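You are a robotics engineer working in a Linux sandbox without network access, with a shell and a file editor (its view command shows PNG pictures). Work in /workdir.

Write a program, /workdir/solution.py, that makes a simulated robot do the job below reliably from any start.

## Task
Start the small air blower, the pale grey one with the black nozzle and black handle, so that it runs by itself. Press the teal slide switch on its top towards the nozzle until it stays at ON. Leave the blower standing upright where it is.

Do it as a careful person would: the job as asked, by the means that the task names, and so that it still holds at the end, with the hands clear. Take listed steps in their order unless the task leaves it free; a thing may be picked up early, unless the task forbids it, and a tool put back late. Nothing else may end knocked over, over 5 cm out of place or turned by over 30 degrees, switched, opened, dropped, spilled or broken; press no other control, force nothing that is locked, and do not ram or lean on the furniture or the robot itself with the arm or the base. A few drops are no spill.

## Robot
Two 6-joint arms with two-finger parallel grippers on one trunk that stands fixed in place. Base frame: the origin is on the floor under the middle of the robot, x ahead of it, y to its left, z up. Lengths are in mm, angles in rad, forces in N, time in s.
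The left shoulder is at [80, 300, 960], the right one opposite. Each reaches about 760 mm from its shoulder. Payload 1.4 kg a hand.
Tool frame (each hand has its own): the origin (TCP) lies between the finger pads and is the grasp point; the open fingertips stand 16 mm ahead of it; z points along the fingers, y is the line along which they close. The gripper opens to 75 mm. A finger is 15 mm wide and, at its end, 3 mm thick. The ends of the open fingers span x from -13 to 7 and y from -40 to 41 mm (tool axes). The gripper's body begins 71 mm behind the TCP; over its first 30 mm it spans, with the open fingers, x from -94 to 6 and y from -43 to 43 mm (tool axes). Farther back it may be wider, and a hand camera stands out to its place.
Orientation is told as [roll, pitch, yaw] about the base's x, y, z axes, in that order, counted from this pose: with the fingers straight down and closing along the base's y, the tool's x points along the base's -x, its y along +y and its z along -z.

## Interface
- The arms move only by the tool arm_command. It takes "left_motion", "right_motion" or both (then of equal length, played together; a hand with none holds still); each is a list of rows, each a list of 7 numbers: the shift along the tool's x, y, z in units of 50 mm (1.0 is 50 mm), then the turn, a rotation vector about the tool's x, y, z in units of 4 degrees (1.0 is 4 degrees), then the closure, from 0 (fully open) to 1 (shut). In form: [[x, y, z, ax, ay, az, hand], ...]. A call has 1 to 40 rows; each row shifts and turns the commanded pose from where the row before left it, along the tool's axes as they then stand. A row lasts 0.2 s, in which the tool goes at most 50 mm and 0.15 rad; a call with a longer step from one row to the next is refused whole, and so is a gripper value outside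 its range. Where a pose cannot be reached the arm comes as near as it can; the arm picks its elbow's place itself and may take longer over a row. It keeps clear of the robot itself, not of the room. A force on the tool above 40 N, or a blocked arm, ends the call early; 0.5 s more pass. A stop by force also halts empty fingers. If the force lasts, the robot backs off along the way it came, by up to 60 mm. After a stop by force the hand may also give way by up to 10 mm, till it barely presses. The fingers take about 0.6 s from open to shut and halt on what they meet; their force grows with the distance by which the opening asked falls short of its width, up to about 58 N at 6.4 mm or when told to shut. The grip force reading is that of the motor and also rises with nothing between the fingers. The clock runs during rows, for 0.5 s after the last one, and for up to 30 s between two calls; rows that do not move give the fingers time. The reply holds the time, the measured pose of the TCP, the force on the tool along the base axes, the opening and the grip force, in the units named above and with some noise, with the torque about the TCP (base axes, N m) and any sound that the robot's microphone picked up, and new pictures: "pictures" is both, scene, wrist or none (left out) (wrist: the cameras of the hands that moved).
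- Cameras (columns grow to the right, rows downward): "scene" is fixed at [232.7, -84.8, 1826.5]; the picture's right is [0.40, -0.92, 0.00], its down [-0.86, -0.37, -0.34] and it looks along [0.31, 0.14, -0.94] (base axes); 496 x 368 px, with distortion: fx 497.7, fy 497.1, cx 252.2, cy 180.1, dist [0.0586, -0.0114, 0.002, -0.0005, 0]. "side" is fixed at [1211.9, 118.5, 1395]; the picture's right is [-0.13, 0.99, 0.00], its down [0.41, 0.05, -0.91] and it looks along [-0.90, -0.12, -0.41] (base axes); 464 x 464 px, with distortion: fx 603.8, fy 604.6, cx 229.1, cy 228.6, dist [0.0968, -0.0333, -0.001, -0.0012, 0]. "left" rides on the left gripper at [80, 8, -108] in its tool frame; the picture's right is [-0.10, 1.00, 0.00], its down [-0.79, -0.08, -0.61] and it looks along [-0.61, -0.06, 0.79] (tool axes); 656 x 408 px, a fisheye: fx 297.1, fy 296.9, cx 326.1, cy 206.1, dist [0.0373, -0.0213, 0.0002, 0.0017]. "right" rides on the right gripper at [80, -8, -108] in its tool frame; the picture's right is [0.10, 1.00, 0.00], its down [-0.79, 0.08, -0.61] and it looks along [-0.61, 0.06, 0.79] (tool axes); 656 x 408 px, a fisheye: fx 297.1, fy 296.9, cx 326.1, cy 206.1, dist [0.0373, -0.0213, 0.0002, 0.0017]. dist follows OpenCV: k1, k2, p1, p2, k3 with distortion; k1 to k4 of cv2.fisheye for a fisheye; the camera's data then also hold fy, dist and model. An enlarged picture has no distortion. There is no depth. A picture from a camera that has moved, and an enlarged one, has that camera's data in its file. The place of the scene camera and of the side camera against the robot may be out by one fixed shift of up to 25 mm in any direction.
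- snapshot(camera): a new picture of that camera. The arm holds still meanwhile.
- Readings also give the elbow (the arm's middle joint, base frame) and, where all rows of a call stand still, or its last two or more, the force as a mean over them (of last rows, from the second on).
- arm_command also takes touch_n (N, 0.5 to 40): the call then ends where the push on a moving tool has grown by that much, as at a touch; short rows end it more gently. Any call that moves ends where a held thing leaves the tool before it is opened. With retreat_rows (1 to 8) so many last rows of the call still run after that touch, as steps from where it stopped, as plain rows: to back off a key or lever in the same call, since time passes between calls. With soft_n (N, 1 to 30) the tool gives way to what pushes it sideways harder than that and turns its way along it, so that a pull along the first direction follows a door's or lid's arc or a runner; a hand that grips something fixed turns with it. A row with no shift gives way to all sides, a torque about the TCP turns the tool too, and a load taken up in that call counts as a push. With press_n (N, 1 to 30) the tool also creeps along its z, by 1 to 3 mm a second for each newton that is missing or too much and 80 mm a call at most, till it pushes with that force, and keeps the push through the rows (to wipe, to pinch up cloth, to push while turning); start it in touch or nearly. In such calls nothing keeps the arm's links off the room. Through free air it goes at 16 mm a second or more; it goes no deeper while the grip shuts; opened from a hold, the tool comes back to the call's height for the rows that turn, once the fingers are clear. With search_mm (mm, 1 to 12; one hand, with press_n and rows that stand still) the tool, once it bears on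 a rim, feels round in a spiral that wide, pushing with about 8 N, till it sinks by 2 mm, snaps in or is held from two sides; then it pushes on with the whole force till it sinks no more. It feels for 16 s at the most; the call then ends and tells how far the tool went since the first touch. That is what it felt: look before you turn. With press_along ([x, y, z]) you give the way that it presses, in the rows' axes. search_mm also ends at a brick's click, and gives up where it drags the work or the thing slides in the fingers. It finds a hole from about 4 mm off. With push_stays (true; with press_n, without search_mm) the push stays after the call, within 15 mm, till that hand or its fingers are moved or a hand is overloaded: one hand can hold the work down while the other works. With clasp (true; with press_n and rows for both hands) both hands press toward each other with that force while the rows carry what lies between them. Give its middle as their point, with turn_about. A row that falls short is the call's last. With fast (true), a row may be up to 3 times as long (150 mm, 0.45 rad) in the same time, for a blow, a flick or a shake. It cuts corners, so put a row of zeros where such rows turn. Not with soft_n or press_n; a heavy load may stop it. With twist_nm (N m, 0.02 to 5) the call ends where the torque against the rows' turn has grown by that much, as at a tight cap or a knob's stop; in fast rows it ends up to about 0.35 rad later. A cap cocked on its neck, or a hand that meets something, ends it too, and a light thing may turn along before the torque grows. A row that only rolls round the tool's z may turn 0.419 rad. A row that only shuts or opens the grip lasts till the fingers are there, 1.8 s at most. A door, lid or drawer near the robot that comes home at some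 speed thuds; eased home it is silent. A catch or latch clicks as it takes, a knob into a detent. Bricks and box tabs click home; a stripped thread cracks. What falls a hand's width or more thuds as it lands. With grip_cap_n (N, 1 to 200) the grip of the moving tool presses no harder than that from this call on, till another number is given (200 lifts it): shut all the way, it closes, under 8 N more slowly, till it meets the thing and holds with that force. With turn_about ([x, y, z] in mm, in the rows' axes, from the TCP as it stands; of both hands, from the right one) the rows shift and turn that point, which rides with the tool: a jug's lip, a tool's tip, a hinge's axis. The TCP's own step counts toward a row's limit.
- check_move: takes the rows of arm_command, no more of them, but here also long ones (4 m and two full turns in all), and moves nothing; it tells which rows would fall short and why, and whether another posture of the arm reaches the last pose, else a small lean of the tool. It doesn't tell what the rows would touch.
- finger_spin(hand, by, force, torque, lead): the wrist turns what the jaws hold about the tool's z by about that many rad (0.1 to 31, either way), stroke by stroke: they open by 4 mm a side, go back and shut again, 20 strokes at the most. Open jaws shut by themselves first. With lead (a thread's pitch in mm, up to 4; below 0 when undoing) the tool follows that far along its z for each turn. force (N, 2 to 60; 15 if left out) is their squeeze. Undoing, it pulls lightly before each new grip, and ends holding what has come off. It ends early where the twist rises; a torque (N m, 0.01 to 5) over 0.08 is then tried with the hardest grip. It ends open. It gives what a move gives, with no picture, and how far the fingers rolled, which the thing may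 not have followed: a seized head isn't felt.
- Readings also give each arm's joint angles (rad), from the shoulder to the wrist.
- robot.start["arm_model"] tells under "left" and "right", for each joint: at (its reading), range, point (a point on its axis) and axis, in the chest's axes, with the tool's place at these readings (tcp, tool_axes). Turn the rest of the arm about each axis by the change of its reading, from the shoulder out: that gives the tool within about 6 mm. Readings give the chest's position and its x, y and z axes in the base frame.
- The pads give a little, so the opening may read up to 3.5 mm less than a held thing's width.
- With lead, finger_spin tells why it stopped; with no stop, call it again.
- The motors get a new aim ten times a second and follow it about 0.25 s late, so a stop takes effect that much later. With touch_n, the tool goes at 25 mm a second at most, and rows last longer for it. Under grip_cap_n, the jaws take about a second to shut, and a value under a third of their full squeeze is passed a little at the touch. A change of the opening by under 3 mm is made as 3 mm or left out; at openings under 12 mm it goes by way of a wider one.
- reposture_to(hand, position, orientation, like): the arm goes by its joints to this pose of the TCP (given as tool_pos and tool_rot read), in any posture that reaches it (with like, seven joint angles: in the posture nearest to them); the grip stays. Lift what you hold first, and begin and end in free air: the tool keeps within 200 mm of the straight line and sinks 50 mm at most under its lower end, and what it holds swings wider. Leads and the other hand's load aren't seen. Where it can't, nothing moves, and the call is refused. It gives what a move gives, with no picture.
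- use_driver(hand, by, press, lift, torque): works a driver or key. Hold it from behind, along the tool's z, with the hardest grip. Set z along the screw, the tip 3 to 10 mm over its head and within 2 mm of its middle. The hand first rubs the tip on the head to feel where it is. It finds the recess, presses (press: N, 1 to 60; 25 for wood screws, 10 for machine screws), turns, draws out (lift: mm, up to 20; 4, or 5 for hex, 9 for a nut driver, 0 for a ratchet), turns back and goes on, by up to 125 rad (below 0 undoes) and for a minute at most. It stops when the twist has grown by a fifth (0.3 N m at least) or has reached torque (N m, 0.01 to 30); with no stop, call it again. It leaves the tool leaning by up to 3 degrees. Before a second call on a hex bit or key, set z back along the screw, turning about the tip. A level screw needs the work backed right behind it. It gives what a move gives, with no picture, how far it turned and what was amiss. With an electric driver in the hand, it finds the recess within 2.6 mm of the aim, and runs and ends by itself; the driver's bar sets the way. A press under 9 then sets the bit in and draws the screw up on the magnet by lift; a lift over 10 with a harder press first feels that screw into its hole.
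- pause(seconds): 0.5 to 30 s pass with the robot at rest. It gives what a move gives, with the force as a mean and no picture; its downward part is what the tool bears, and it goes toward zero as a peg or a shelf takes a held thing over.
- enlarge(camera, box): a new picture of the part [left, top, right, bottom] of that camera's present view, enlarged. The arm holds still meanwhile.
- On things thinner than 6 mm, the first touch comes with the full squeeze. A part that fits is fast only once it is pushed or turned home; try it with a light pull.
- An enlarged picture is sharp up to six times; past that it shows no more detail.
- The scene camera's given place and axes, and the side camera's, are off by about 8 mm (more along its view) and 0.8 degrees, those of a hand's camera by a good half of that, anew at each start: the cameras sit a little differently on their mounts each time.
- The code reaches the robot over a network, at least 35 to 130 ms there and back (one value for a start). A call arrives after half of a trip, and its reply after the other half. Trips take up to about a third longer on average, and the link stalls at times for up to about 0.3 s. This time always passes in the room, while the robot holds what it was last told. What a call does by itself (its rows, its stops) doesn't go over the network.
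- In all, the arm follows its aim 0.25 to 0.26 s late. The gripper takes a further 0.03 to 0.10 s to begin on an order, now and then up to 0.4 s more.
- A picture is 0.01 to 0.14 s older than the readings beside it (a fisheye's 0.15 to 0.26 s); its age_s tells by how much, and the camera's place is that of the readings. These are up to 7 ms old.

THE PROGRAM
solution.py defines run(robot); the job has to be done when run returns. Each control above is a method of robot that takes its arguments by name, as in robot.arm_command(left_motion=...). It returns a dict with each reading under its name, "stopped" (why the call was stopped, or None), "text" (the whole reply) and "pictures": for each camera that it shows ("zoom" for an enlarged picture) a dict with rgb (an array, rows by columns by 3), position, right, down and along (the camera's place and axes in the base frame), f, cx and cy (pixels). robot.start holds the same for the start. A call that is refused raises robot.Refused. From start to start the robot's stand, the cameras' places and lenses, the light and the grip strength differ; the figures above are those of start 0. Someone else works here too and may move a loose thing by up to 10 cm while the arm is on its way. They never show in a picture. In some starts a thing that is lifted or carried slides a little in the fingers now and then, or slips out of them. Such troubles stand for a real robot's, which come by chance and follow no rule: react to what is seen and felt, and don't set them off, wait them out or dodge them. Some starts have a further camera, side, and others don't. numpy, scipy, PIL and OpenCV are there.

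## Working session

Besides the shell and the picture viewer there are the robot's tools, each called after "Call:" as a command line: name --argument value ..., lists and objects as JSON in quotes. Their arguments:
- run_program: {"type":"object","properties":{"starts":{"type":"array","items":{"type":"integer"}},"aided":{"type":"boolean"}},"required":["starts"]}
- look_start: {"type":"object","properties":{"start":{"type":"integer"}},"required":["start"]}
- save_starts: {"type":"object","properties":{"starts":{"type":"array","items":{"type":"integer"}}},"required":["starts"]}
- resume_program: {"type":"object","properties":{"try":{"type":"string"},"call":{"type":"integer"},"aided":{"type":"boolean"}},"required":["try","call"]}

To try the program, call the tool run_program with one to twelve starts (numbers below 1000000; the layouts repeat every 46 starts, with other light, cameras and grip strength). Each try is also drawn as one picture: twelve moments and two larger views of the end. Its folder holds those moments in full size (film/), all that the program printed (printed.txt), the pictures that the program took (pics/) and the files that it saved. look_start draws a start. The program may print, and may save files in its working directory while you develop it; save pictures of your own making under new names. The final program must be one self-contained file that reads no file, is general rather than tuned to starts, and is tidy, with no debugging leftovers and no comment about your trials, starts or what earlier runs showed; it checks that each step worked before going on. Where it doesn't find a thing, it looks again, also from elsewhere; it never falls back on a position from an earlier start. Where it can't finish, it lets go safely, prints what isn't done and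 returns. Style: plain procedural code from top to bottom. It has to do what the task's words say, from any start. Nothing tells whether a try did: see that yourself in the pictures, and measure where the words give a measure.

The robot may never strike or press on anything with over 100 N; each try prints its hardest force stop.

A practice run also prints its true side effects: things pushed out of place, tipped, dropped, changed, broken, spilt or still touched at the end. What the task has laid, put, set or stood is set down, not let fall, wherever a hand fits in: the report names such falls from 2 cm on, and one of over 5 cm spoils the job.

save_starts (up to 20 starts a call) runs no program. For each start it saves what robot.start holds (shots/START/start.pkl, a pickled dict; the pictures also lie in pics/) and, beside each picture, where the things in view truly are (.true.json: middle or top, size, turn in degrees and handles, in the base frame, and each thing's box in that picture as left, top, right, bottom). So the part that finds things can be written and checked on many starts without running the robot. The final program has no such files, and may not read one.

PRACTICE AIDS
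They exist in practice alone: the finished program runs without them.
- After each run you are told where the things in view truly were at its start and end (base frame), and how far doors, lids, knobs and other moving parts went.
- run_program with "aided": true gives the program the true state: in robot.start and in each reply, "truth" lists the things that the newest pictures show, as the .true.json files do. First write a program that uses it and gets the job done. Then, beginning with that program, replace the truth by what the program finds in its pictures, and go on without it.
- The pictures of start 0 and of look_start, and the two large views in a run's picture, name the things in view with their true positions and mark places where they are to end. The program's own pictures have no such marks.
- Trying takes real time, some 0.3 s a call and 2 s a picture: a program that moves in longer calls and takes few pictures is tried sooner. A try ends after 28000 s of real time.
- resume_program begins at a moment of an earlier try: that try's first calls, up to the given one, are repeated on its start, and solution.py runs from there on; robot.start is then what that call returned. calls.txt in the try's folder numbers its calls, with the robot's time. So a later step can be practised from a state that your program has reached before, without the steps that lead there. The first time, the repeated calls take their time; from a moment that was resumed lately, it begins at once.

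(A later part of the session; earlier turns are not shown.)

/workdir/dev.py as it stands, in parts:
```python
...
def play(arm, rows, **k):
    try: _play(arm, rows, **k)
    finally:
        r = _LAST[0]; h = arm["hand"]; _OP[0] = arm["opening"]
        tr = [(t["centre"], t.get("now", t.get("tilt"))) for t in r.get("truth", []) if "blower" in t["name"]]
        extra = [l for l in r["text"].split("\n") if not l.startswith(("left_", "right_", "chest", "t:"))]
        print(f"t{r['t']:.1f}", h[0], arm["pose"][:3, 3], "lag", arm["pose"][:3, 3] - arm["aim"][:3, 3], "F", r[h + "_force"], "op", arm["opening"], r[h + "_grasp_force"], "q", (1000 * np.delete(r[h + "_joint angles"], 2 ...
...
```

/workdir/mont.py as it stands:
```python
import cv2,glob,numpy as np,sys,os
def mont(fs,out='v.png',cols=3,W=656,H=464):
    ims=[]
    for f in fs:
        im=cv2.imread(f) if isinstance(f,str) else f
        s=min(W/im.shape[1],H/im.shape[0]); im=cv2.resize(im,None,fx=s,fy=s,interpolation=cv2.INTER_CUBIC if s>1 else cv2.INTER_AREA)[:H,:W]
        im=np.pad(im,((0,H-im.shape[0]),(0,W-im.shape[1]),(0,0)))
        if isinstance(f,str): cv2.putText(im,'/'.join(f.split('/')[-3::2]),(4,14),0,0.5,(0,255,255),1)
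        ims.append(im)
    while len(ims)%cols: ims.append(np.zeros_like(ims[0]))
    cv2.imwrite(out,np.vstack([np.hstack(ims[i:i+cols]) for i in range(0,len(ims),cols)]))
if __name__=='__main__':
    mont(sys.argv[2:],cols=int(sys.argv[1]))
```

Call:
run_program --starts '[0,1,2,4,8]' --aided true

```text
start 0: the program ran to its end; ended at 68 s after 45 calls; force stops 0; side effects: none; picture: runs/008_start0/film.png
truly, at the start (base frame, mm): blower switch middle [620.0, 12.0, 918.0], slid to 0.0 (shut 0.0, open 12.0); air blower middle [620.0, -23.0, 837.0], turned -90.0 degrees; large clear cup middle [795.0, -240.0, 819.0], turned -90.0 degrees; paper cup middle [795.0, -355.0, 794.0], turned -90.0 degrees; magenta paint cup middle [780.0, 496.0, 813.0], turned -90.0 degrees; paper cup middle [780.0, 496.0, 794.0], turned -90.0 degrees
truly, at the end (base frame, mm): blower switch middle [620.0, 1.0, 918.0], slid to 12.0 (shut 0.0, open 12.0); air blower middle [620.0, -22.0, 837.0], turned -90.0 degrees; magenta paint cup middle [780.0, 496.0, 813.0], turned -90.0 degrees; large clear cup middle [795.0, -240.0, 819.0], turned -90.0 degrees; paper cup middle [780.0, 496.0, 794.0], turned -90.0 degrees
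truly, parts that move: blower switch slides from 0 (shut) to 12 (open) mm: 0 at the start, 0 to 12 on the way, 12 at the end
k#8 knob0 [622.2  16.5 922.5] rot [  0.7   2.9 -93.4] slide 0.4 match 0.82 knob 9 tips [-22.    1.3 164.4  51.1   1.  147.6] 0.9s
t49.9 r [612.2 -13.1 926.1] lag [  0.8  -1.  -34.5] F [3.7, 3.5, -0.6] op 75.0 0.1 q [ 548  733 1389  -17 1967  543] [([620.0, 12.0, 918.0], 0.0), ([620.0, -23.0, 837.0], 0)] ["right joints allow a turn about the tool's z of: [1.396, -2.618]"]
  look#9 knob0 [621.8  15.7 922.7] rot [  1.4   2.9 -93.5] slide -1.4 match 0.81 knob 11 tips [-22.1   0.5 159.7  50.9   0.4 142.7] 1.1s
t52.2 r [611.8 -13.3 922.8] lag [  1.   -1.3 -34.3] F [3.9, 1.4, 0.3] op 75.0 0.1 q [ 550  733 1412  -49 1972  538] [([620.0, 12.0, 918.0], 0.0), ([620.0, -23.0, 837.0], 0)] ["right joints allow a turn about the tool's z of: [1.396, -2.618]"]
  look#10 knob0 [620.9  16.2 922.7] rot [  2.1   2.9 -93.2] slide -1.4 match 0.83 knob 15 tips [-21.3   1.1 156.5  51.7   0.6 139.5] 1.1s
STRADDLE True [-21.3   1.1 156.5  51.7   0.6 139.5] [ -7.9   1.  153.4  38.3   0.7 142.6]
t56.9 r [612.1 -13.2 923. ] lag [  1.3  -1.2 -34.1] F [1.7, 0.3, -0.2] op 48.6 15.1 q [ 552  733 1417  -63 1977  534] [([620.0, 2.0, 918.0], 12.0), ([620.0, -22.0, 837.0], 0)] ["right joints allow a turn about the tool's z of: [1.396, -2.618]"]
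t59.8 r [612.  -13.2 923. ] lag [  1.2  -1.2 -34.1] F [2.3, 1.3, -1.2] op 74.6 0.0 q [ 552  733 1417  -63 1977  534] [([620.0, 1.0, 918.0], 12.0), ([620.0, -22.0, 837.0], 0)] ["right joints allow a turn about the tool's z of: [1.396, -2.618]"]
t61.5 r [610.8 -13.5 945.8] lag [ -0.   -1.5 -41.3] F [0.1, -0.3, -1.8] op 74.6 0.0 q [ 552  705 1363   31 1977  532] [([620.0, 1.0, 918.0], 12.0), ([620.0, -22.0, 837.0], 0)] ["right joints allow a turn about the tool's z of: [1.396, -2.618]"]
  look#11 knob0 [624.1  17.8 922.1] rot [ -2.2   2.8 -91.9] slide 11.5 match 0.82 knob 23 tips [-20.3  -3.6 179.7  52.5  -4.6 163.2] 1.1s
t63.8 r [610.8 -13.7 975.2] lag [ -0.   -1.7 -40.6] F [0.8, 0.3, -1.3] op 74.6 0.0 q [ 552  677 1292  129 1976  532] [([620.0, 1.0, 918.0], 12.0), ([620.0, -22.0, 837.0], 0)] ["right joints allow a turn about the tool's z of: [1.396, -2.618]"]
t67.5 r [ 397.7 -295.9  989.3] lag [  0.4   3.9 -26.5] F [1.9, 1.5, 1.2] op 74.6 0.1 q [  14  419 1276 1431 1574    7] [([620.0, 1.0, 918.0], 12.0), ([620.0, -22.0, 837.0], 0)] ["right joints allow a turn about the tool's z of: [2.094, -2.094]"]
  look#12 knob0 [606.   -7.4 931.8] rot [  0.    0.  -89.3] slide 12.1 match 0.80 knob 36 tips  0.9s
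Done: the blower stands upright with its switch at ON.

start 1: the program ran to its end; ended at 58 s after 40 calls; force stops 0; side effects: none; picture: runs/008_start1/film.png
truly, at the start (base frame, mm): blower switch middle [620.0, 62.0, 918.0], slid to 0.0 (shut 0.0, open 12.0); air blower middle [620.0, 27.0, 837.0], turned -90.0 degrees; paper cup middle [795.0, -305.0, 794.0], turned -90.0 degrees; large clear cup middle [795.0, -190.0, 819.0], turned -90.0 degrees
truly, at the end (base frame, mm): blower switch middle [620.0, 51.0, 918.0], slid to 12.0 (shut 0.0, open 12.0); air blower middle [620.0, 28.0, 837.0], turned -90.0 degrees; paper cup middle [795.0, -305.0, 794.0], turned -90.0 degrees; large clear cup middle [795.0, -190.0, 819.0], turned -90.0 degrees
truly, parts that move: blower switch slides from 0 (shut) to 12 (open) mm: 0 at the start, 0 to 12 on the way, 12 at the end
4, -1.92]"]
  look#7 knob0 [620.4  60.8 923. ] rot [ -0.9  -0.1 -89.3] slide 0.1 match 0.84 knob 24 tips [-22.6   2.3 167.7  50.7   2.8 151.1] 1.1s
t41.7 l [611.9  33.9 930. ] lag [ -0.6  -0.1 -18.8] F [-2.4, 1.3, 0.5] op 75.2 0.1 q [ 613  764 1410 -147 2232   54] [([620.0, 62.0, 918.0], 0.0), ([620.0, 27.0, 837.0], 0)] ["left joints allow a turn about the tool's z of: [2.094, -1.92]"]
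  look#8 knob0 [620.5  61.3 923.1] rot [  0.4  -0.  -89.7] slide 0.6 match 0.84 knob 23 tips [-23.8   1.1 162.9  49.5   1.8 146.2] 0.9s
t43.8 l [611.4  33.4 925.3] lag [ -0.2   0.2 -19.7] F [0.0, -0.1, 1.4] op 75.2 0.0 q [ 616  764 1452 -218 2231   35] [([620.0, 62.0, 918.0], 0.0), ([620.0, 27.0, 837.0], 0)] ["left joints allow a turn about the tool's z of: [2.094, -1.92]"]
  look#9 knob0 [619.3  60.1 923.5] rot [  1.5   0.1 -90.1] slide 0.2 match 0.86 knob 20 tips [-24.4   2.  157.9  49.    2.5 141.3] 0.9s
STRADDLE True [-24.3   2.  157.9  48.9   2.5 141.3] [-10.9   2.1 154.8  35.5   2.4 144.3]
t48.3 l [612.   31.6 926.1] lag [  0.4  -1.6 -18.9] F [0.0, -0.4, 2.1] op 48.4 7.0 q [ 616  766 1454 -232 2224   23] [([620.0, 52.0, 918.0], 12.0), ([620.0, 28.0, 837.0], 0)] ["left joints allow a turn about the tool's z of: [2.094, -1.92]"]
t51.2 l [611.6  32.3 925. ] lag [  0.   -0.9 -20. ] F [0.0, -0.5, 0.8] op 75.2 0.0 q [ 616  766 1457 -234 2225   23] [([620.0, 51.0, 918.0], 12.0), ([620.0, 28.0, 837.0], 0)] ["left joints allow a turn about the tool's z of: [2.094, -1.92]"]
t52.8 l [609.1  34.1 933.2] lag [ -2.5   0.9 -41.8] F [-0.3, 0.2, -2.3] op 75.2 0.2 q [ 616  750 1424 -148 2225   23] [([620.0, 51.0, 918.0], 12.0), ([620.0, 28.0, 837.0], 0)] ["left joints allow a turn about the tool's z of: [2.094, -1.92]"]
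  look#10 knob0 [618.9  61.1 924.6] rot [  1.8  -0.  -89.5] slide 12.5 match 0.86 knob 21 tips [-24.    0.8 165.5  48.9  -0.7 147. ] 0.3s
t54.3 l [610.3  33.7 963.2] lag [ -1.3   0.5 -40. ] F [0.0, 0.1, -2.5] op 75.2 0.1 q [ 616  716 1361  -54 2225   23] [([620.0, 51.0, 918.0], 12.0), ([620.0, 28.0, 837.0], 0)] ["left joints allow a turn about the tool's z of: [2.094, -1.92]"]
t57.9 l [395.1 297.1 975.9] lag [ -2.8  -1.2 -27.3] F [-4.2, -0.7, -1.7] op 75.2 0.1 q [  10  405 1349 1374 1574    9] [([620.0, 51.0, 918.0], 12.0), ([620.0, 28.0, 837.0], 0)] ["left joints allow a turn about the tool's z of: [2.094, -2.094]"]
  look#11 knob0 [632.9  66.  933.6] rot [  0.    0.1 -90.1] slide 12.8 match 0.95 knob 28 tips  0.5s
Done: the blower stands upright with its switch at ON.

start 2: the program ran to its end; ended at 66 s after 43 calls; force stops 0; side effects: none; picture: runs/008_start2/film.png
truly, at the start (base frame, mm): blower switch middle [570.0, 62.0, 918.0], slid to 0.0 (shut 0.0, open 12.0); air blower middle [570.0, 27.0, 837.0], turned -90.0 degrees; paper cup middle [745.0, -305.0, 794.0], turned -90.0 degrees; large clear cup middle [745.0, -190.0, 819.0], turned -90.0 degrees; magenta paint cup middle [730.0, 546.0, 813.0], turned -90.0 degrees; paper cup middle [730.0, 546.0, 794.0], turned -90.0 degrees; sponge middle [745.0, -60.0, 776.0]
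truly, at the end (base frame, mm): blower switch middle [571.0, 50.0, 918.0], slid to 12.0 (shut 0.0, open 12.0); air blower middle [572.0, 27.0, 837.0], turned -88.0 degrees; paper cup middle [745.0, -305.0, 794.0], turned -90.0 degrees; large clear cup middle [745.0, -190.0, 819.0], turned -90.0 degrees; magenta paint cup middle [730.0, 546.0, 813.0], turned -90.0 degrees; paper cup middle [730.0, 546.0, 794.0], turned -90.0 degrees
truly, parts that move: blower switch slides from 0 (shut) to 12 (open) mm: 0 at the start, 0 to 12 on the way, 12 at the end
 knob0 [562.6  72.9 941.8] rot [  4.7   2.9 -88.8] slide -0.9 match 0.85 knob 22 tips [-20.9   1.8 163.8  52.1   1.3 146.9] 1.0s
t48.7 r [554.8  42.6 945.8] lag [ -0.8  -1.2 -41.8] F [4.2, 3.2, -0.5] op 74.9 0.0 q [ 700  625 1541 -113 2051  548] [([571.0, 62.0, 918.0], 0.0), ([572.0, 27.0, 837.0], 0)] ["right joints allow a turn about the tool's z of: [1.396, -2.618]"]
  look#8 knob0 [561.6  72.5 941.7] rot [  5.4   2.8 -88.9] slide -1.2 match 0.79 knob 21 tips [-21.6   1.6 161.   51.2   1.1 143.8] 1.1s
t51.1 r [554.1  41.8 941.1] lag [ -0.6  -2.4 -42.6] F [5.8, 4.0, -0.5] op 74.9 0.0 q [ 702  625 1576 -169 2058  527] [([571.0, 62.0, 918.0], 0.0), ([572.0, 27.0, 837.0], 0)] ["right joints allow a turn about the tool's z of: [1.396, -2.618]"]
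  look#9 knob0 [561.   72.4 942.1] rot [  5.9   3.  -88.7] slide -0.7 match 0.83 knob 24 tips [-20.8   0.8 155.8  52.3   0.9 139.3] 1.0s
STRADDLE True [-20.8   0.8 155.8  52.3   0.9 139.3] [ -7.4   0.8 152.8  38.9   0.9 142.3]
t55.2 r [554.2  42.3 941.9] lag [ -0.5  -1.9 -41.8] F [1.3, 0.6, 0.4] op 48.6 14.2 q [ 705  625 1578 -175 2063  525] [([571.0, 51.0, 918.0], 12.0), ([572.0, 28.0, 837.0], 0)] ["right joints allow a turn about the tool's z of: [1.396, -2.618]"]
t58.2 r [554.2  42.4 942. ] lag [ -0.5  -1.8 -41.7] F [1.2, 1.4, -0.7] op 74.5 0.0 q [ 705  625 1578 -175 2063  525] [([571.0, 50.0, 918.0], 12.0), ([572.0, 27.0, 837.0], 0)] ["right joints allow a turn about the tool's z of: [1.396, -2.618]"]
t59.8 r [553.4  42.  966.6] lag [ -1.3  -2.2 -47.1] F [-1.5, -1.5, -3.7] op 74.5 0.1 q [ 705  592 1522  -77 2063  525] [([571.0, 50.0, 918.0], 12.0), ([572.0, 27.0, 837.0], 0)] ["right joints allow a turn about the tool's z of: [1.396, -2.618]"]
  look#10 knob0 [565.   74.  941.9] rot [  2.9   2.7 -88.7] slide 11.8 match 0.86 knob 22 tips [-20.5  -2.6 181.6  52.2  -1.7 165.2] 0.6s
t61.7 r [554.   42.6 989.1] lag [ -0.7  -1.6 -47.5] F [0.8, -1.3, -2.1] op 74.5 0.1 q [ 705  571 1463    3 2061  525] [([571.0, 50.0, 918.0], 12.0), ([572.0, 27.0, 837.0], 0)] ["right joints allow a turn about the tool's z of: [1.396, -2.618]"]
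t65.7 r [ 397.8 -304.4 1000.2] lag [ -1.5  -1.2 -36.4] F [-3.7, 1.0, -2.6] op 74.5 0.0 q [ -10  422 1227 1473 1574  -10] [([571.0, 50.0, 918.0], 12.0), ([572.0, 27.0, 837.0], 0)] ["right joints allow a turn about the tool's z of: [2.094, -2.094]"]
  look#11 knob0 [565.6  77.3 938.8] rot [  0.    0.1 -87.4] slide 13.0 match 0.85 knob 19 tips  0.5s
Done: the blower stands upright with its switch at ON.

start 4: the program ran to its end; ended at 51 s after 33 calls; force stops 0; side effects: none; picture: runs/008_start4/film.png
truly, at the start (base frame, mm): blower switch middle [570.0, 12.0, 918.0], slid to 0.0 (shut 0.0, open 12.0); air blower middle [570.0, -23.0, 837.0], turned -90.0 degrees; large clear cup middle [745.0, -240.0, 819.0], turned -90.0 degrees; paper cup middle [745.0, -355.0, 794.0], turned -90.0 degrees; magenta paint cup middle [730.0, 496.0, 813.0], turned -90.0 degrees; paper cup middle [730.0, 496.0, 794.0], turned -90.0 degrees; sponge middle [745.0, -110.0, 776.0]; toothpick middle [779.0, 141.0, 761.0], turned -94.0 degrees
truly, at the end (base frame, mm): blower switch middle [571.0, 0.0, 918.0], slid to 12.0 (shut 0.0, open 12.0); air blower middle [571.0, -23.0, 837.0], turned -89.0 degrees; magenta paint cup middle [730.0, 496.0, 813.0], turned -90.0 degrees; large clear cup middle [745.0, -240.0, 819.0], turned -90.0 degrees; paper cup middle [730.0, 496.0, 794.0], turned -90.0 degrees; paper cup middle [745.0, -355.0, 794.0], turned -90.0 degrees; toothpick middle [779.0, 141.0, 761.0], turned -94.0 degrees
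truly, parts that move: blower switch slides from 0 (shut) to 12 (open) mm: 0 at the start, 0 to 12 on the way, 12 at the end
.1  17.6 932.9] rot [  2.4  -0.6 -87.8] slide -1.2 match 0.79 knob 27 tips [-22.   -3.  160.9  51.1  -3.2 144.5] 1.2s
t32.9 r [565.5 -12.6 938.1] lag [ -0.9   0.6 -16. ] F [-4.7, -3.8, -0.6] op 74.9 0.2 q [ 560  609 1442  182 1847  483] [([570.0, 12.0, 918.0], 0.0), ([570.0, -23.0, 837.0], 0)] ["right joints allow a turn about the tool's z of: [1.571, -2.618]"]
  look#8 knob0 [570.8  17.9 932.5] rot [  2.7  -0.5 -87.5] slide -1.2 match 0.78 knob 19 tips [-21.2  -0.2 159.1  51.8  -0.2 142.1] 1.1s
t35.4 r [565.5 -11.6 935.8] lag [ -1.2   0.9 -15.5] F [-4.2, -3.7, -0.6] op 74.9 0.1 q [ 564  616 1438  183 1848  483] [([570.0, 12.0, 918.0], 0.0), ([570.0, -23.0, 837.0], 0)] ["right joints allow a turn about the tool's z of: [1.571, -2.618]"]
  look#9 knob0 [569.   18.8 932.6] rot [  3.5  -0.5 -88. ] slide -1.2 match 0.79 knob 16 tips [-21.2   1.4 156.5  51.8   1.6 139.7] 1.1s
STRADDLE True [-21.3   1.4 156.5  51.8   1.6 139.7] [ -7.9   1.4 153.4  38.4   1.6 142.8]
t40.3 r [568.3 -10.2 937.6] lag [  1.6   2.3 -13.7] F [-3.9, -1.5, 0.5] op 49.1 10.2 q [ 562  621 1429  176 1847  485] [([571.0, 3.0, 918.0], 12.0), ([571.0, -21.0, 837.0], 1)] ["right joints allow a turn about the tool's z of: [1.571, -2.618]"]
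t43.1 r [566.9 -11.4 936. ] lag [  0.2   1.1 -15.3] F [-4.9, -2.6, -0.7] op 74.9 0.1 q [ 562  621 1429  187 1850  483] [([571.0, 0.0, 918.0], 12.0), ([571.0, -23.0, 837.0], 0)] ["right joints allow a turn about the tool's z of: [1.571, -2.618]"]
t44.7 r [565.6 -12.2 951.2] lag [ -1.1   0.3 -30.1] F [-1.3, -0.7, -2.4] op 74.9 0.1 q [ 562  618 1356  290 1848  483] [([571.0, 0.0, 918.0], 12.0), ([571.0, -23.0, 837.0], 0)] ["right joints allow a turn about the tool's z of: [1.571, -2.618]"]
  look#10 knob0 [569.   19.  933.9] rot [  4.4  -0.6 -87.5] slide 11.7 match 0.87 knob 29 tips [-20.2   2.5 169.9  53.    1.4 154. ] 0.2s
t46.5 r [566.9 -11.3 991.3] lag [  0.2   1.2 -29.9] F [-0.6, -1.1, -1.5] op 74.9 0.1 q [ 562  609 1213  440 1848  483] [([571.0, 0.0, 918.0], 12.0), ([571.0, -23.0, 837.0], 0)] ["right joints allow a turn about the tool's z of: [1.571, -2.618]"]
t50.2 r [ 400.4 -299.1 1001.3] lag [  1.2   2.5 -19.9] F [-3.3, 0.5, -0.1] op 74.9 0.1 q [  -2  429 1213 1475 1562    2] [([571.0, 0.0, 918.0], 12.0), ([571.0, -23.0, 837.0], 0)] ["right joints allow a turn about the tool's z of: [2.094, -2.094]"]
  look#11 knob0 [583.1  18.2 926.2] rot [  0.   -0.  -88.7] slide 12.2 match 0.73 knob 34 tips  0.9s
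Done: the blower stands upright with its switch at ON.

start 8: the program ran to its end; ended at 60 s after 39 calls; force stops 0; side effects: none; picture: runs/008_start8/film.png
truly, at the start (base frame, mm): blower switch middle [520.0, 12.0, 918.0], slid to 0.0 (shut 0.0, open 12.0); large clear cup middle [695.0, -240.0, 819.0], turned -90.0 degrees; paper cup middle [695.0, -355.0, 794.0], turned -90.0 degrees; air blower middle [520.0, -23.0, 837.0], turned -90.0 degrees; magenta paint cup middle [680.0, 496.0, 813.0], turned -90.0 degrees; paper cup middle [680.0, 496.0, 794.0], turned -90.0 degrees; sponge middle [695.0, -110.0, 776.0]; toothpick middle [729.0, 141.0, 761.0], turned -94.0 degrees; plastic cup middle [800.0, -350.0, 807.0], turned -90.0 degrees; teal paint cup middle [684.0, 595.0, 813.0], turned -90.0 degrees; paper cup middle [684.0, 596.0, 794.0], turned -90.0 degrees; white paint cup middle [830.0, -250.0, 807.0], turned -90.0 degrees
truly, at the end (base frame, mm): blower switch middle [521.0, 2.0, 918.0], slid to 12.0 (shut 0.0, open 12.0); air blower middle [521.0, -21.0, 837.0], turned -90.0 degrees; large clear cup middle [695.0, -240.0, 819.0], turned -90.0 degrees; magenta paint cup middle [680.0, 496.0, 813.0], turned -90.0 degrees; paper cup middle [680.0, 496.0, 794.0], turned -90.0 degrees; paper cup middle [695.0, -355.0, 794.0], turned -90.0 degrees; toothpick middle [729.0, 141.0, 761.0], turned -94.0 degrees; sponge middle [695.0, -110.0, 776.0]; teal paint cup middle [684.0, 595.0, 813.0], turned -90.0 degrees; paper cup middle [684.0, 596.0, 794.0], turned -90.0 degrees; plastic cup middle [800.0, -350.0, 807.0], turned -90.0 degrees
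truly, parts that move: blower switch slides from 0 (shut) to 12 (open) mm: 0 at the start, 0 to 12 on the way, 12 at the end
0 [522.   15.1 921.1] rot [  1.   -0.7 -90.3] slide -0.4 match 0.80 knob 31 tips [-22.8   1.2 165.8  50.1   1.3 148.7] 1.1s
t41.6 r [516.  -13.4 929.5] lag [  1.5  -1.7 -19.3] F [0.4, 0.4, 2.2] op 74.9 0.0 q [ 627  482 1655  148 1925  565] [([520.0, 12.0, 918.0], 0.0), ([520.0, -23.0, 837.0], 0)] ["right joints allow a turn about the tool's z of: [1.396, -2.618]"]
  look#9 knob0 [522.6  15.2 921. ] rot [  0.8  -0.7 -90.1] slide -0.4 match 0.80 knob 27 tips [-22.8  -0.2 161.7  50.2  -0.1 144.7] 0.9s
t43.7 r [515.9 -13.8 925.6] lag [  1.2  -1.4 -19.3] F [-1.4, -0.7, 1.3] op 74.9 0.1 q [ 625  487 1662  136 1922  564] [([520.0, 12.0, 918.0], 0.0), ([520.0, -23.0, 837.0], 0)] ["right joints allow a turn about the tool's z of: [1.396, -2.618]"]
  look#10 knob0 [524.   14.4 920.6] rot [ -0.   -0.8 -90.4] slide -0.8 match 0.76 knob 31 tips [-23.3  -1.9 158.2  49.7  -1.2 141.2] 1.2s
STRADDLE True [-23.3  -1.9 158.3  49.7  -1.2 141.2] [ -9.9  -1.8 155.1  36.3  -1.4 144.3]
t48.8 r [516.3 -14.6 924.7] lag [  1.6  -2.2 -20.2] F [-3.1, -2.8, 0.8] op 49.0 9.9 q [ 627  489 1662  136 1927  562] [([520.0, 2.0, 918.0], 12.0), ([520.0, -21.0, 837.0], 0)] ["right joints allow a turn about the tool's z of: [1.396, -2.618]"]
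t52.6 r [516.9 -15.2 925.5] lag [  2.2  -2.8 -19.4] F [-0.2, -0.4, -0.5] op 74.9 0.0 q [ 625  489 1662  136 1929  562] [([521.0, 2.0, 918.0], 12.0), ([521.0, -21.0, 837.0], 0)] ["right joints allow a turn about the tool's z of: [1.396, -2.618]"]
t54.1 r [513.1 -16.  937. ] lag [ -1.6  -3.6 -37.9] F [0.0, -0.6, -1.6] op 74.9 0.1 q [ 627  480 1604  236 1925  562] [([521.0, 2.0, 918.0], 12.0), ([521.0, -21.0, 837.0], 0)] ["right joints allow a turn about the tool's z of: [1.396, -2.618]"]
  look#11 knob0 [522.2  17.2 922.2] rot [  1.6  -0.7 -90.4] slide 12.2 match 0.82 knob 31 tips [-17.9  -2.8 166.8  55.4  -3.  151.8] 0.7s
t56.3 r [514.5 -15.5 969.4] lag [ -0.2  -3.1 -37.6] F [-0.6, -0.5, -2.0] op 74.9 0.0 q [ 625  456 1508  353 1923  560] [([521.0, 2.0, 918.0], 12.0), ([521.0, -21.0, 837.0], 0)] ["right joints allow a turn about the tool's z of: [1.396, -2.618]"]
t59.8 r [ 395.5 -295.1  981.1] lag [ -2.    2.2 -25.9] F [0.6, 1.4, -0.3] op 74.9 0.0 q [  10  414 1319 1400 1560    0] [([521.0, 2.0, 918.0], 12.0), ([521.0, -21.0, 837.0], 0)] ["right joints allow a turn about the tool's z of: [2.094, -2.094]"]
  look#12 knob0 [542.6  27.4 930.1] rot [ -0.    0.1 -89.8] slide 12.6 match 0.73 knob 35 tips  0.9s
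Done: the blower stands upright with its switch at ON.
```

```bash
cd /workdir && sed -i 's/l.startswith(("left_", "right_", "chest", "t:"))/l.startswith(("left", "right", "chest", "t:"))/' dev.py; for s in 2 0; do echo == $s; sed 's/\["[a-z]* joints allow.*//' runs/008_start$s/printed.txt; done
```

```text
== 2
  look#0 knob0 [564.6  77.  940. ] rot [  0.    0.1 -89.3] slide 0.1 match 0.92 knob 15 tips  0.5s
CHOICE right 60 1 1.9s
t4.7 r [ 407.2 -304.1 1011.4] lag [  7.9  -0.9 -35.2] F [-5.1, -0.6, -3.7] op 74.9 0.1 q [  -7  438 1154 1497 1578   -7] [([570.0, 62.0, 918.0], 0.0), ([570.0, 27.0, 837.0], 0)] ['right hand out of reach, approached as far as the arm can: row 6 (row 6: joint 4 at its end (1 is at the shoulder); short by 13.0 mm and 0.0 rad)', "right joints allow a turn about the tool's z of: [2.094, -2.094]"]
t8.4 r [444.6  46.8 984.1] lag [ -2.    0.6 -32.5] F [0.6, 0.6, 0.3] op 74.9 0.1 q [ 878  339 1726  145 2192  674] [([570.0, 62.0, 918.0], 0.0), ([570.0, 27.0, 837.0], 0)] 
  look#1 knob0 [566.5  75.6 945.1] rot [  2.5   3.6 -90.2] slide -0.3 match 0.79 knob 24 tips [ -24.4 -112.7  198.1   49.4 -111.6  185.3] 1.2s
CHOICE right 60 1 1.1s
t11.9 r [463.1  45.1 977.2] lag [ -2.2   2.2 -28.3] F [0.0, 1.2, 1.5] op 74.9 0.0 q [ 846  361 1775   -9 2183  672] [([570.0, 62.0, 918.0], 0.0), ([570.0, 27.0, 837.0], 0)] 
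  look#2 knob0 [566.5  71.4 943.5] rot [  2.2   3.4 -89.9] slide -0.6 match 0.78 knob 28 tips [-27.1 -93.4 194.1  45.8 -93.6 176.7] 1.1s
t14.7 r [506.7  36.9 950.1] lag [ -4.8  -2.5 -36.2] F [-3.7, -2.3, -1.1] op 74.9 0.0 q [ 759  487 1703  -77 2108  618] [([570.0, 62.0, 918.0], 0.0), ([570.0, 27.0, 837.0], 0)] 
t16.7 r [511.9  39.4 962.5] lag [ -1.5  -1.1 -38.6] F [-3.2, -0.7, -1.9] op 74.9 0.1 q [ 754  487 1655  -33 2098  613] [([570.0, 62.0, 918.0], 0.0), ([570.0, 27.0, 837.0], 0)] 
t18.7 r [511.7  39.7 971.3] lag [ -1.4  -0.8 -44.8] F [-0.7, -1.0, -2.5] op 74.9 0.1 q [ 752  483 1606   40 2091  614] [([570.0, 62.0, 918.0], 0.0), ([570.0, 27.0, 837.0], 0)] 
t20.7 r [511.4  40.4 983.3] lag [ -1.5   0.2 -47.8] F [0.9, 0.0, -3.0] op 74.9 0.0 q [ 754  469 1585   68 2094  614] [([570.0, 62.0, 918.0], 0.0), ([570.0, 27.0, 837.0], 0)] 
  look#3 knob0 [568.   72.9 943.1] rot [  2.1   3.1 -89.7] slide -0.9 match 0.79 knob 23 tips [-21.2 -46.9 198.5  51.8 -46.8 181.8] 1.2s
t23.9 r [555.4  40.6 941.2] lag [ -3.3  -1.4 -29.5] F [-4.8, -2.6, 1.3] op 74.9 0.0 q [ 696  637 1517  -66 2053  576] [([571.0, 62.0, 918.0], 0.0), ([572.0, 27.0, 837.0], 0)] 
t25.9 r [558.4  42.2 954.1] lag [ -1.9  -0.5 -31.5] F [-4.4, -3.0, -0.9] op 74.9 0.1 q [ 689  635 1454    9 2035  572] [([571.0, 62.0, 918.0], 0.0), ([572.0, 27.0, 837.0], 0)] 
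t27.9 r [559.1  43.1 962.9] lag [ -1.5   0.6 -37.7] F [-3.0, -2.1, -1.3] op 74.9 0.1 q [ 691  634 1414   59 2037  572] [([571.0, 62.0, 918.0], 0.0), ([572.0, 27.0, 837.0], 0)] 
t29.5 r [559.5  41.9 965.2] lag [ -0.6   0.4 -43.2] F [-1.7, -1.1, -1.4] op 74.9 0.1 q [ 689  634 1400   79 2039  572] [([571.0, 62.0, 918.0], 0.0), ([572.0, 27.0, 837.0], 0)] 
t30.9 r [558.5  42.3 970.1] lag [ -0.8   0.7 -43.8] F [3.4, 4.6, 0.2] op 74.9 0.0 q [ 691  621 1410   70 2041  574] [([571.0, 62.0, 918.0], 0.0), ([572.0, 27.0, 837.0], 0)] 
  look#4 knob0 [568.   72.5 940.7] rot [  2.    2.4 -89.6] slide -1.0 match 0.78 knob 22 tips [-22.3  -0.1 186.1  50.5  -0.4 168.3] 1.0s
t34.0 r [558.7  42.4 965.2] lag [ -1.4   0.5 -33.8] F [1.6, 2.2, 1.0] op 74.9 0.0 q [ 693  623 1435   31 2044  571] [([571.0, 62.0, 918.0], 0.0), ([572.0, 27.0, 837.0], 0)] 
t35.8 r [559.2  43.9 959.6] lag [ -1.6   1.8 -26.9] F [1.0, 0.2, 3.2] op 74.9 0.0 q [ 693  632 1445    9 2044  564] [([571.0, 62.0, 918.0], 0.0), ([572.0, 27.0, 837.0], 0)] 
t37.2 r [559.   42.1 951. ] lag [ -1.9   1.2 -28.7] F [-3.4, -2.3, 1.1] op 74.9 0.1 q [ 693  644 1450    7 2044  562] [([571.0, 62.0, 918.0], 0.0), ([572.0, 27.0, 837.0], 0)] 
t38.4 r [559.1  41.3 950.5] lag [ -2.2  -0.1 -31. ] F [-3.7, -3.4, -0.7] op 74.9 0.1 q [ 691  644 1450   10 2044  562] [([571.0, 62.0, 918.0], 0.0), ([572.0, 27.0, 837.0], 0)] 
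t39.5 r [560.1  43.  953.6] lag [ -1.5   0.2 -30.2] F [-4.6, -3.9, -1.7] op 74.9 0.0 q [ 691  646 1435   23 2044  562] [([571.0, 62.0, 918.0], 0.0), ([572.0, 27.0, 837.0], 0)] 
  look#5 knob0 [566.1  72.1 939.2] rot [  3.    2.6 -89.3] slide -0.7 match 0.88 knob 23 tips [-22.8   2.9 170.3  50.3   2.5 153.8] 0.2s
t41.0 r [557.6  42.  945.7] lag [ -1.2   0.1 -35.5] F [1.7, 1.0, 0.3] op 74.9 0.1 q [ 693  646 1470  -14 2044  557] [([571.0, 62.0, 918.0], 0.0), ([572.0, 27.0, 837.0], 0)] 
t42.4 r [558.7  42.2 947.3] lag [  0.1   0.1 -39.2] F [2.9, 1.3, 0.0] op 74.9 0.0 q [ 695  644 1473  -26 2053  555] [([571.0, 62.0, 918.0], 0.0), ([572.0, 27.0, 837.0], 0)] 
t43.6 r [557.9  41.7 945.9] lag [  0.7  -0.4 -44.4] F [3.7, 2.3, -0.1] op 74.9 0.1 q [ 695  642 1480  -31 2053  555] [([571.0, 62.0, 918.0], 0.0), ([572.0, 27.0, 837.0], 0)] 
t45.0 r [556.9  41.7 952.1] lag [  0.2  -0.9 -43.3] F [3.3, 2.5, -0.5] op 74.9 0.1 q [ 695  628 1485  -35 2049  553] [([571.0, 62.0, 918.0], 0.0), ([572.0, 27.0, 837.0], 0)] 
  look#6 knob0 [563.4  72.8 941.4] rot [  4.2   2.8 -89. ] slide 0.0 match 0.86 knob 22 tips [-20.8   2.4 167.   52.3   1.7 150.5] 0.3s
t46.5 r [555.8  42.1 948.9] lag [ -0.3  -1.  -42.6] F [7.0, 5.7, -0.2] op 74.9 0.0 q [ 696  625 1518  -80 2049  550] [([571.0, 62.0, 918.0], 0.0), ([572.0, 27.0, 837.0], 0)] 
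  look#7 knob0 [562.6  72.9 941.8] rot [  4.7   2.9 -88.8] slide -0.9 match 0.85 knob 22 tips [-20.9   1.8 163.8  52.1   1.3 146.9] 1.0s
t48.7 r [554.8  42.6 945.8] lag [ -0.8  -1.2 -41.8] F [4.2, 3.2, -0.5] op 74.9 0.0 q [ 700  625 1541 -113 2051  548] [([571.0, 62.0, 918.0], 0.0), ([572.0, 27.0, 837.0], 0)] 
  look#8 knob0 [561.6  72.5 941.7] rot [  5.4   2.8 -88.9] slide -1.2 match 0.79 knob 21 tips [-21.6   1.6 161.   51.2   1.1 143.8] 1.1s
t51.1 r [554.1  41.8 941.1] lag [ -0.6  -2.4 -42.6] F [5.8, 4.0, -0.5] op 74.9 0.0 q [ 702  625 1576 -169 2058  527] [([571.0, 62.0, 918.0], 0.0), ([572.0, 27.0, 837.0], 0)] 
  look#9 knob0 [561.   72.4 942.1] rot [  5.9   3.  -88.7] slide -0.7 match 0.83 knob 24 tips [-20.8   0.8 155.8  52.3   0.9 139.3] 1.0s
STRADDLE True [-20.8   0.8 155.8  52.3   0.9 139.3] [ -7.4   0.8 152.8  38.9   0.9 142.3]
t55.2 r [554.2  42.3 941.9] lag [ -0.5  -1.9 -41.8] F [1.3, 0.6, 0.4] op 48.6 14.2 q [ 705  625 1578 -175 2063  525] [([571.0, 51.0, 918.0], 12.0), ([572.0, 28.0, 837.0], 0)] 
t58.2 r [554.2  42.4 942. ] lag [ -0.5  -1.8 -41.7] F [1.2, 1.4, -0.7] op 74.5 0.0 q [ 705  625 1578 -175 2063  525] [([571.0, 50.0, 918.0], 12.0), ([572.0, 27.0, 837.0], 0)] 
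t59.8 r [553.4  42.  966.6] lag [ -1.3  -2.2 -47.1] F [-1.5, -1.5, -3.7] op 74.5 0.1 q [ 705  592 1522  -77 2063  525] [([571.0, 50.0, 918.0], 12.0), ([572.0, 27.0, 837.0], 0)] 
  look#10 knob0 [565.   74.  941.9] rot [  2.9   2.7 -88.7] slide 11.8 match 0.86 knob 22 tips [-20.5  -2.6 181.6  52.2  -1.7 165.2] 0.6s
t61.7 r [554.   42.6 989.1] lag [ -0.7  -1.6 -47.5] F [0.8, -1.3, -2.1] op 74.5 0.1 q [ 705  571 1463    3 2061  525] [([571.0, 50.0, 918.0], 12.0), ([572.0, 27.0, 837.0], 0)] 
t65.7 r [ 397.8 -304.4 1000.2] lag [ -1.5  -1.2 -36.4] F [-3.7, 1.0, -2.6] op 74.5 0.0 q [ -10  422 1227 1473 1574  -10] [([571.0, 50.0, 918.0], 12.0), ([572.0, 27.0, 837.0], 0)] 
  look#11 knob0 [565.6  77.3 938.8] rot [  0.    0.1 -87.4] slide 13.0 match 0.85 knob 19 tips  0.5s
Done: the blower stands upright with its switch at ON.
== 0
  look#0 knob0 [605.9  -8.3 931.8] rot [  0.   -0.  -89.4] slide -0.3 match 0.81 knob 40 tips  0.9s
CHOICE right 60 1 2.1s
t5.3 r [ 395.6 -299.5 1009. ] lag [ -1.7   0.3 -29.4] F [-5.7, -0.9, -3.2] op 75.0 0.1 q [   5  442 1168 1532 1578   -5] [([620.0, 12.0, 918.0], 0.0), ([620.0, -23.0, 837.0], 0)] ['right hand out of reach, approached as far as the arm can: row 6 (row 6: joint 4 at its end (1 is at the shoulder); short by 7.0 mm and 0.0 rad)', "right joints allow a turn about the tool's z of: [2.094, -2.094]"]
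t8.5 r [488.2 -40.6 984.5] lag [  0.3  -1.8 -23.9] F [0.1, -1.1, 2.0] op 75.0 0.1 q [ 646  227 1892   10 2007  522] [([620.0, 12.0, 918.0], 0.0), ([620.0, -23.0, 837.0], 0)] 
  look#1 knob0 [626.2  10.1 920.8] rot [ -1.8   3.2 -91.1] slide -0.2 match 0.66 knob 29 tips [  -1.7 -131.7  215.1   72.2 -128.9  202.2] 0.9s
CHOICE right 60 1 1.1s
t11.7 r [526.  -21.6 963.8] lag [ -3.3  -0.4 -24.9] F [-3.7, -2.1, -0.6] op 75.0 0.2 q [ 620  403 1730   12 1979  574] [([620.0, 12.0, 918.0], 0.0), ([620.0, -23.0, 837.0], 0)] 
  look#2 knob0 [629.4   8.6 920. ] rot [ -1.8   3.1 -92. ] slide -1.7 match 0.70 knob 24 tips [-20.  -95.9 196.9  53.1 -94.5 180.2] 0.9s
t14.3 r [573.3 -21.1 939.5] lag [ -3.2   0.3 -27.2] F [-4.5, -1.9, 0.4] op 75.0 0.1 q [ 565  583 1553   12 1950  562] [([620.0, 12.0, 918.0], 0.0), ([620.0, -23.0, 837.0], 0)] 
t16.2 r [576.8 -20.3 950.9] lag [ -1.4   1.3 -30.7] F [-4.4, -1.5, -1.2] op 75.0 0.0 q [ 560  583 1503   65 1939  560] [([620.0, 12.0, 918.0], 0.0), ([620.0, -23.0, 837.0], 0)] 
t18.2 r [576.5 -21.6 956.7] lag [ -1.4   1.1 -39.9] F [0.6, 1.5, -2.1] op 75.0 0.0 q [ 559  576 1484   98 1932  555] [([620.0, 12.0, 918.0], 0.0), ([620.0, -23.0, 837.0], 0)] 
t19.8 r [575.9 -22.1 965.9] lag [ -1.9   0.4 -40.6] F [-0.5, -0.2, -2.4] op 75.0 0.1 q [ 559  562 1471  119 1932  555] [([620.0, 12.0, 918.0], 0.0), ([620.0, -23.0, 837.0], 0)] 
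  look#3 knob0 [625.3  12.4 922.1] rot [ -1.7   2.8 -92.1] slide 0.1 match 0.80 knob 32 tips [-17.2 -41.3 198.7  55.8 -41.1 181.8] 1.1s
t22.7 r [612.8 -18.4 926.1] lag [ -3.9  -0.4 -24.4] F [-6.9, -3.5, -0.7] op 75.0 0.1 q [ 529  733 1360   45 1922  543] [([620.0, 12.0, 918.0], 0.0), ([620.0, -23.0, 837.0], 0)] 
t24.7 r [617.3 -16.5 936.7] lag [ -1.7   1.2 -28.6] F [-5.1, -2.5, -2.1] op 75.0 0.0 q [ 527  738 1311   80 1920  532] [([620.0, 12.0, 918.0], 0.0), ([620.0, -23.0, 837.0], 0)] 
t26.6 r [616.3 -18.4 940.6] lag [ -2.1   0.8 -38.4] F [-1.1, -0.9, -2.2] op 75.0 0.1 q [ 524  738 1279  134 1909  531] [([620.0, 12.0, 918.0], 0.0), ([620.0, -23.0, 837.0], 0)] 
t28.2 r [617.2 -18.  948.6] lag [ -1.6   0.8 -40.3] F [4.1, 3.2, -0.9] op 75.0 0.1 q [ 524  733 1262  154 1911  531] [([620.0, 12.0, 918.0], 0.0), ([620.0, -23.0, 837.0], 0)] 
  look#4 knob0 [626.6  14.4 921.7] rot [ -2.2   2.7 -92.5] slide -1.2 match 0.71 knob 19 tips [-19.8  -1.1 182.6  53.3  -0.3 166.1] 1.1s
t31.4 r [619.6 -15.7 950.6] lag [  0.6   0.2 -23.9] F [1.6, 0.5, 1.3] op 75.0 0.0 q [ 525  733 1267  126 1916  538] [([620.0, 12.0, 918.0], 0.0), ([620.0, -23.0, 837.0], 0)] 
t33.3 r [619.  -15.2 941.7] lag [  1.9   0.2 -17.9] F [0.3, 1.0, 1.0] op 75.0 0.0 q [ 529  745 1279  112 1923  541] [([620.0, 12.0, 918.0], 0.0), ([620.0, -23.0, 837.0], 0)] 
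t34.9 r [616.1 -16.2 929.4] lag [  0.5  -0.9 -22.7] F [-4.6, -3.3, 0.0] op 75.0 0.0 q [ 529  759 1283  124 1922  543] [([620.0, 12.0, 918.0], 0.0), ([620.0, -23.0, 837.0], 0)] 
t36.3 r [617.  -15.7 931. ] lag [  0.1  -1.5 -25.9] F [-2.2, -1.3, 0.6] op 75.0 0.0 q [ 529  759 1281  120 1922  543] [([620.0, 12.0, 918.0], 0.0), ([620.0, -23.0, 837.0], 0)] 
t37.4 r [618.4 -14.6 932.4] lag [  1.   -1.  -27.7] F [1.3, -0.7, -0.4] op 75.0 0.1 q [ 529  757 1285  105 1922  543] [([620.0, 12.0, 918.0], 0.0), ([620.0, -23.0, 837.0], 0)] 
t38.6 r [618.3 -14.5 932.5] lag [  1.8  -0.4 -29.4] F [2.3, 1.0, 0.9] op 75.0 0.0 q [ 529  757 1285  105 1922  543] [([620.0, 12.0, 918.0], 0.0), ([620.0, -23.0, 837.0], 0)] 
t39.7 r [618.2 -14.7 932.6] lag [  2.6   0.  -31. ] F [3.9, 1.3, 0.2] op 75.0 0.1 q [ 529  757 1285  106 1922  543] [([620.0, 12.0, 918.0], 0.0), ([620.0, -23.0, 837.0], 0)] 
t40.9 r [615.6 -16.3 929.4] lag [  0.7  -1.2 -35.8] F [-1.9, -1.3, -0.9] op 75.0 0.0 q [ 529  757 1283  126 1922  543] [([620.0, 12.0, 918.0], 0.0), ([620.0, -23.0, 837.0], 0)] 
  look#5 knob0 [623.6  16.5 922.2] rot [ -0.8   2.6 -93.1] slide -1.5 match 0.83 knob 14 tips [-18.5   1.5 162.7  54.6   1.5 146.2] 1.2s
t43.5 r [614.5 -12.9 932.6] lag [  1.4  -1.1 -37.8] F [4.9, 2.2, -0.3] op 75.0 0.0 q [ 541  747 1309   87 1943  545] [([620.0, 12.0, 918.0], 0.0), ([620.0, -23.0, 837.0], 0)] 
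t44.7 r [613.4 -11.5 935.1] lag [  1.    0.3 -37.4] F [4.1, 1.0, 0.7] op 75.0 0.1 q [ 548  737 1330   59 1958  545] [([620.0, 12.0, 918.0], 0.0), ([620.0, -23.0, 837.0], 0)] 
  look#6 knob0 [623.   16.7 922.4] rot [ -0.2   2.7 -93.4] slide 0.4 match 0.85 knob 14 tips [-23.2   0.3 168.5  49.9   0.3 151.8] 0.2s
t46.1 r [613.7 -12.  932.7] lag [  1.4  -0.  -35.8] F [3.8, 2.4, 0.2] op 75.0 0.2 q [ 546  735 1351   30 1958  545] [([620.0, 12.0, 918.0], 0.0), ([620.0, -23.0, 837.0], 0)] 
  look#7 knob0 [622.7  16.  922.3] rot [  0.5   2.9 -93.3] slide 0.5 match 0.85 knob 12 tips [-23.4   0.9 166.5  49.7   1.  149.5] 0.4s
t47.8 r [613.2 -12.7 930.7] lag [  1.3  -0.4 -33.8] F [3.3, 1.9, 0.0] op 75.0 0.1 q [ 550  735 1365   10 1970  545] [([620.0, 12.0, 918.0], 0.0), ([620.0, -23.0, 837.0], 0)] 
  look#8 knob0 [622.2  16.5 922.5] rot [  0.7   2.9 -93.4] slide 0.4 match 0.82 knob 9 tips [-22.    1.3 164.4  51.1   1.  147.6] 0.9s
t49.9 r [612.2 -13.1 926.1] lag [  0.8  -1.  -34.5] F [3.7, 3.5, -0.6] op 75.0 0.1 q [ 548  733 1389  -17 1967  543] [([620.0, 12.0, 918.0], 0.0), ([620.0, -23.0, 837.0], 0)] 
  look#9 knob0 [621.8  15.7 922.7] rot [  1.4   2.9 -93.5] slide -1.4 match 0.81 knob 11 tips [-22.1   0.5 159.7  50.9   0.4 142.7] 1.1s
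t52.2 r [611.8 -13.3 922.8] lag [  1.   -1.3 -34.3] F [3.9, 1.4, 0.3] op 75.0 0.1 q [ 550  733 1412  -49 1972  538] [([620.0, 12.0, 918.0], 0.0), ([620.0, -23.0, 837.0], 0)] 
  look#10 knob0 [620.9  16.2 922.7] rot [  2.1   2.9 -93.2] slide -1.4 match 0.83 knob 15 tips [-21.3   1.1 156.5  51.7   0.6 139.5] 1.1s
STRADDLE True [-21.3   1.1 156.5  51.7   0.6 139.5] [ -7.9   1.  153.4  38.3   0.7 142.6]
t56.9 r [612.1 -13.2 923. ] lag [  1.3  -1.2 -34.1] F [1.7, 0.3, -0.2] op 48.6 15.1 q [ 552  733 1417  -63 1977  534] [([620.0, 2.0, 918.0], 12.0), ([620.0, -22.0, 837.0], 0)] 
t59.8 r [612.  -13.2 923. ] lag [  1.2  -1.2 -34.1] F [2.3, 1.3, -1.2] op 74.6 0.0 q [ 552  733 1417  -63 1977  534] [([620.0, 1.0, 918.0], 12.0), ([620.0, -22.0, 837.0], 0)] 
t61.5 r [610.8 -13.5 945.8] lag [ -0.   -1.5 -41.3] F [0.1, -0.3, -1.8] op 74.6 0.0 q [ 552  705 1363   31 1977  532] [([620.0, 1.0, 918.0], 12.0), ([620.0, -22.0, 837.0], 0)] 
  look#11 knob0 [624.1  17.8 922.1] rot [ -2.2   2.8 -91.9] slide 11.5 match 0.82 knob 23 tips [-20.3  -3.6 179.7  52.5  -4.6 163.2] 1.1s
t63.8 r [610.8 -13.7 975.2] lag [ -0.   -1.7 -40.6] F [0.8, 0.3, -1.3] op 74.6 0.0 q [ 552  677 1292  129 1976  532] [([620.0, 1.0, 918.0], 12.0), ([620.0, -22.0, 837.0], 0)] 
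t67.5 r [ 397.7 -295.9  989.3] lag [  0.4   3.9 -26.5] F [1.9, 1.5, 1.2] op 74.6 0.1 q [  14  419 1276 1431 1574    7] [([620.0, 1.0, 918.0], 12.0), ([620.0, -22.0, 837.0], 0)] 
  look#12 knob0 [606.   -7.4 931.8] rot [  0.    0.  -89.3] slide 12.1 match 0.80 knob 36 tips  0.9s
Done: the blower stands upright with its switch at ON.
```

```bash
cd /workdir && python showlog.py runs/008_start0 1 2 3 4 5 8 10 11 && cp v.png v1.png && python showlog.py runs/008_start2 1 4 8 9 && python - <<'E'
import cv2,numpy as np
cv2.imwrite('/workdir/v.png',np.vstack([cv2.imread('/workdir/v1.png'),cv2.imread('/workdir/v.png')]))
E
```

```text
(no output)
```

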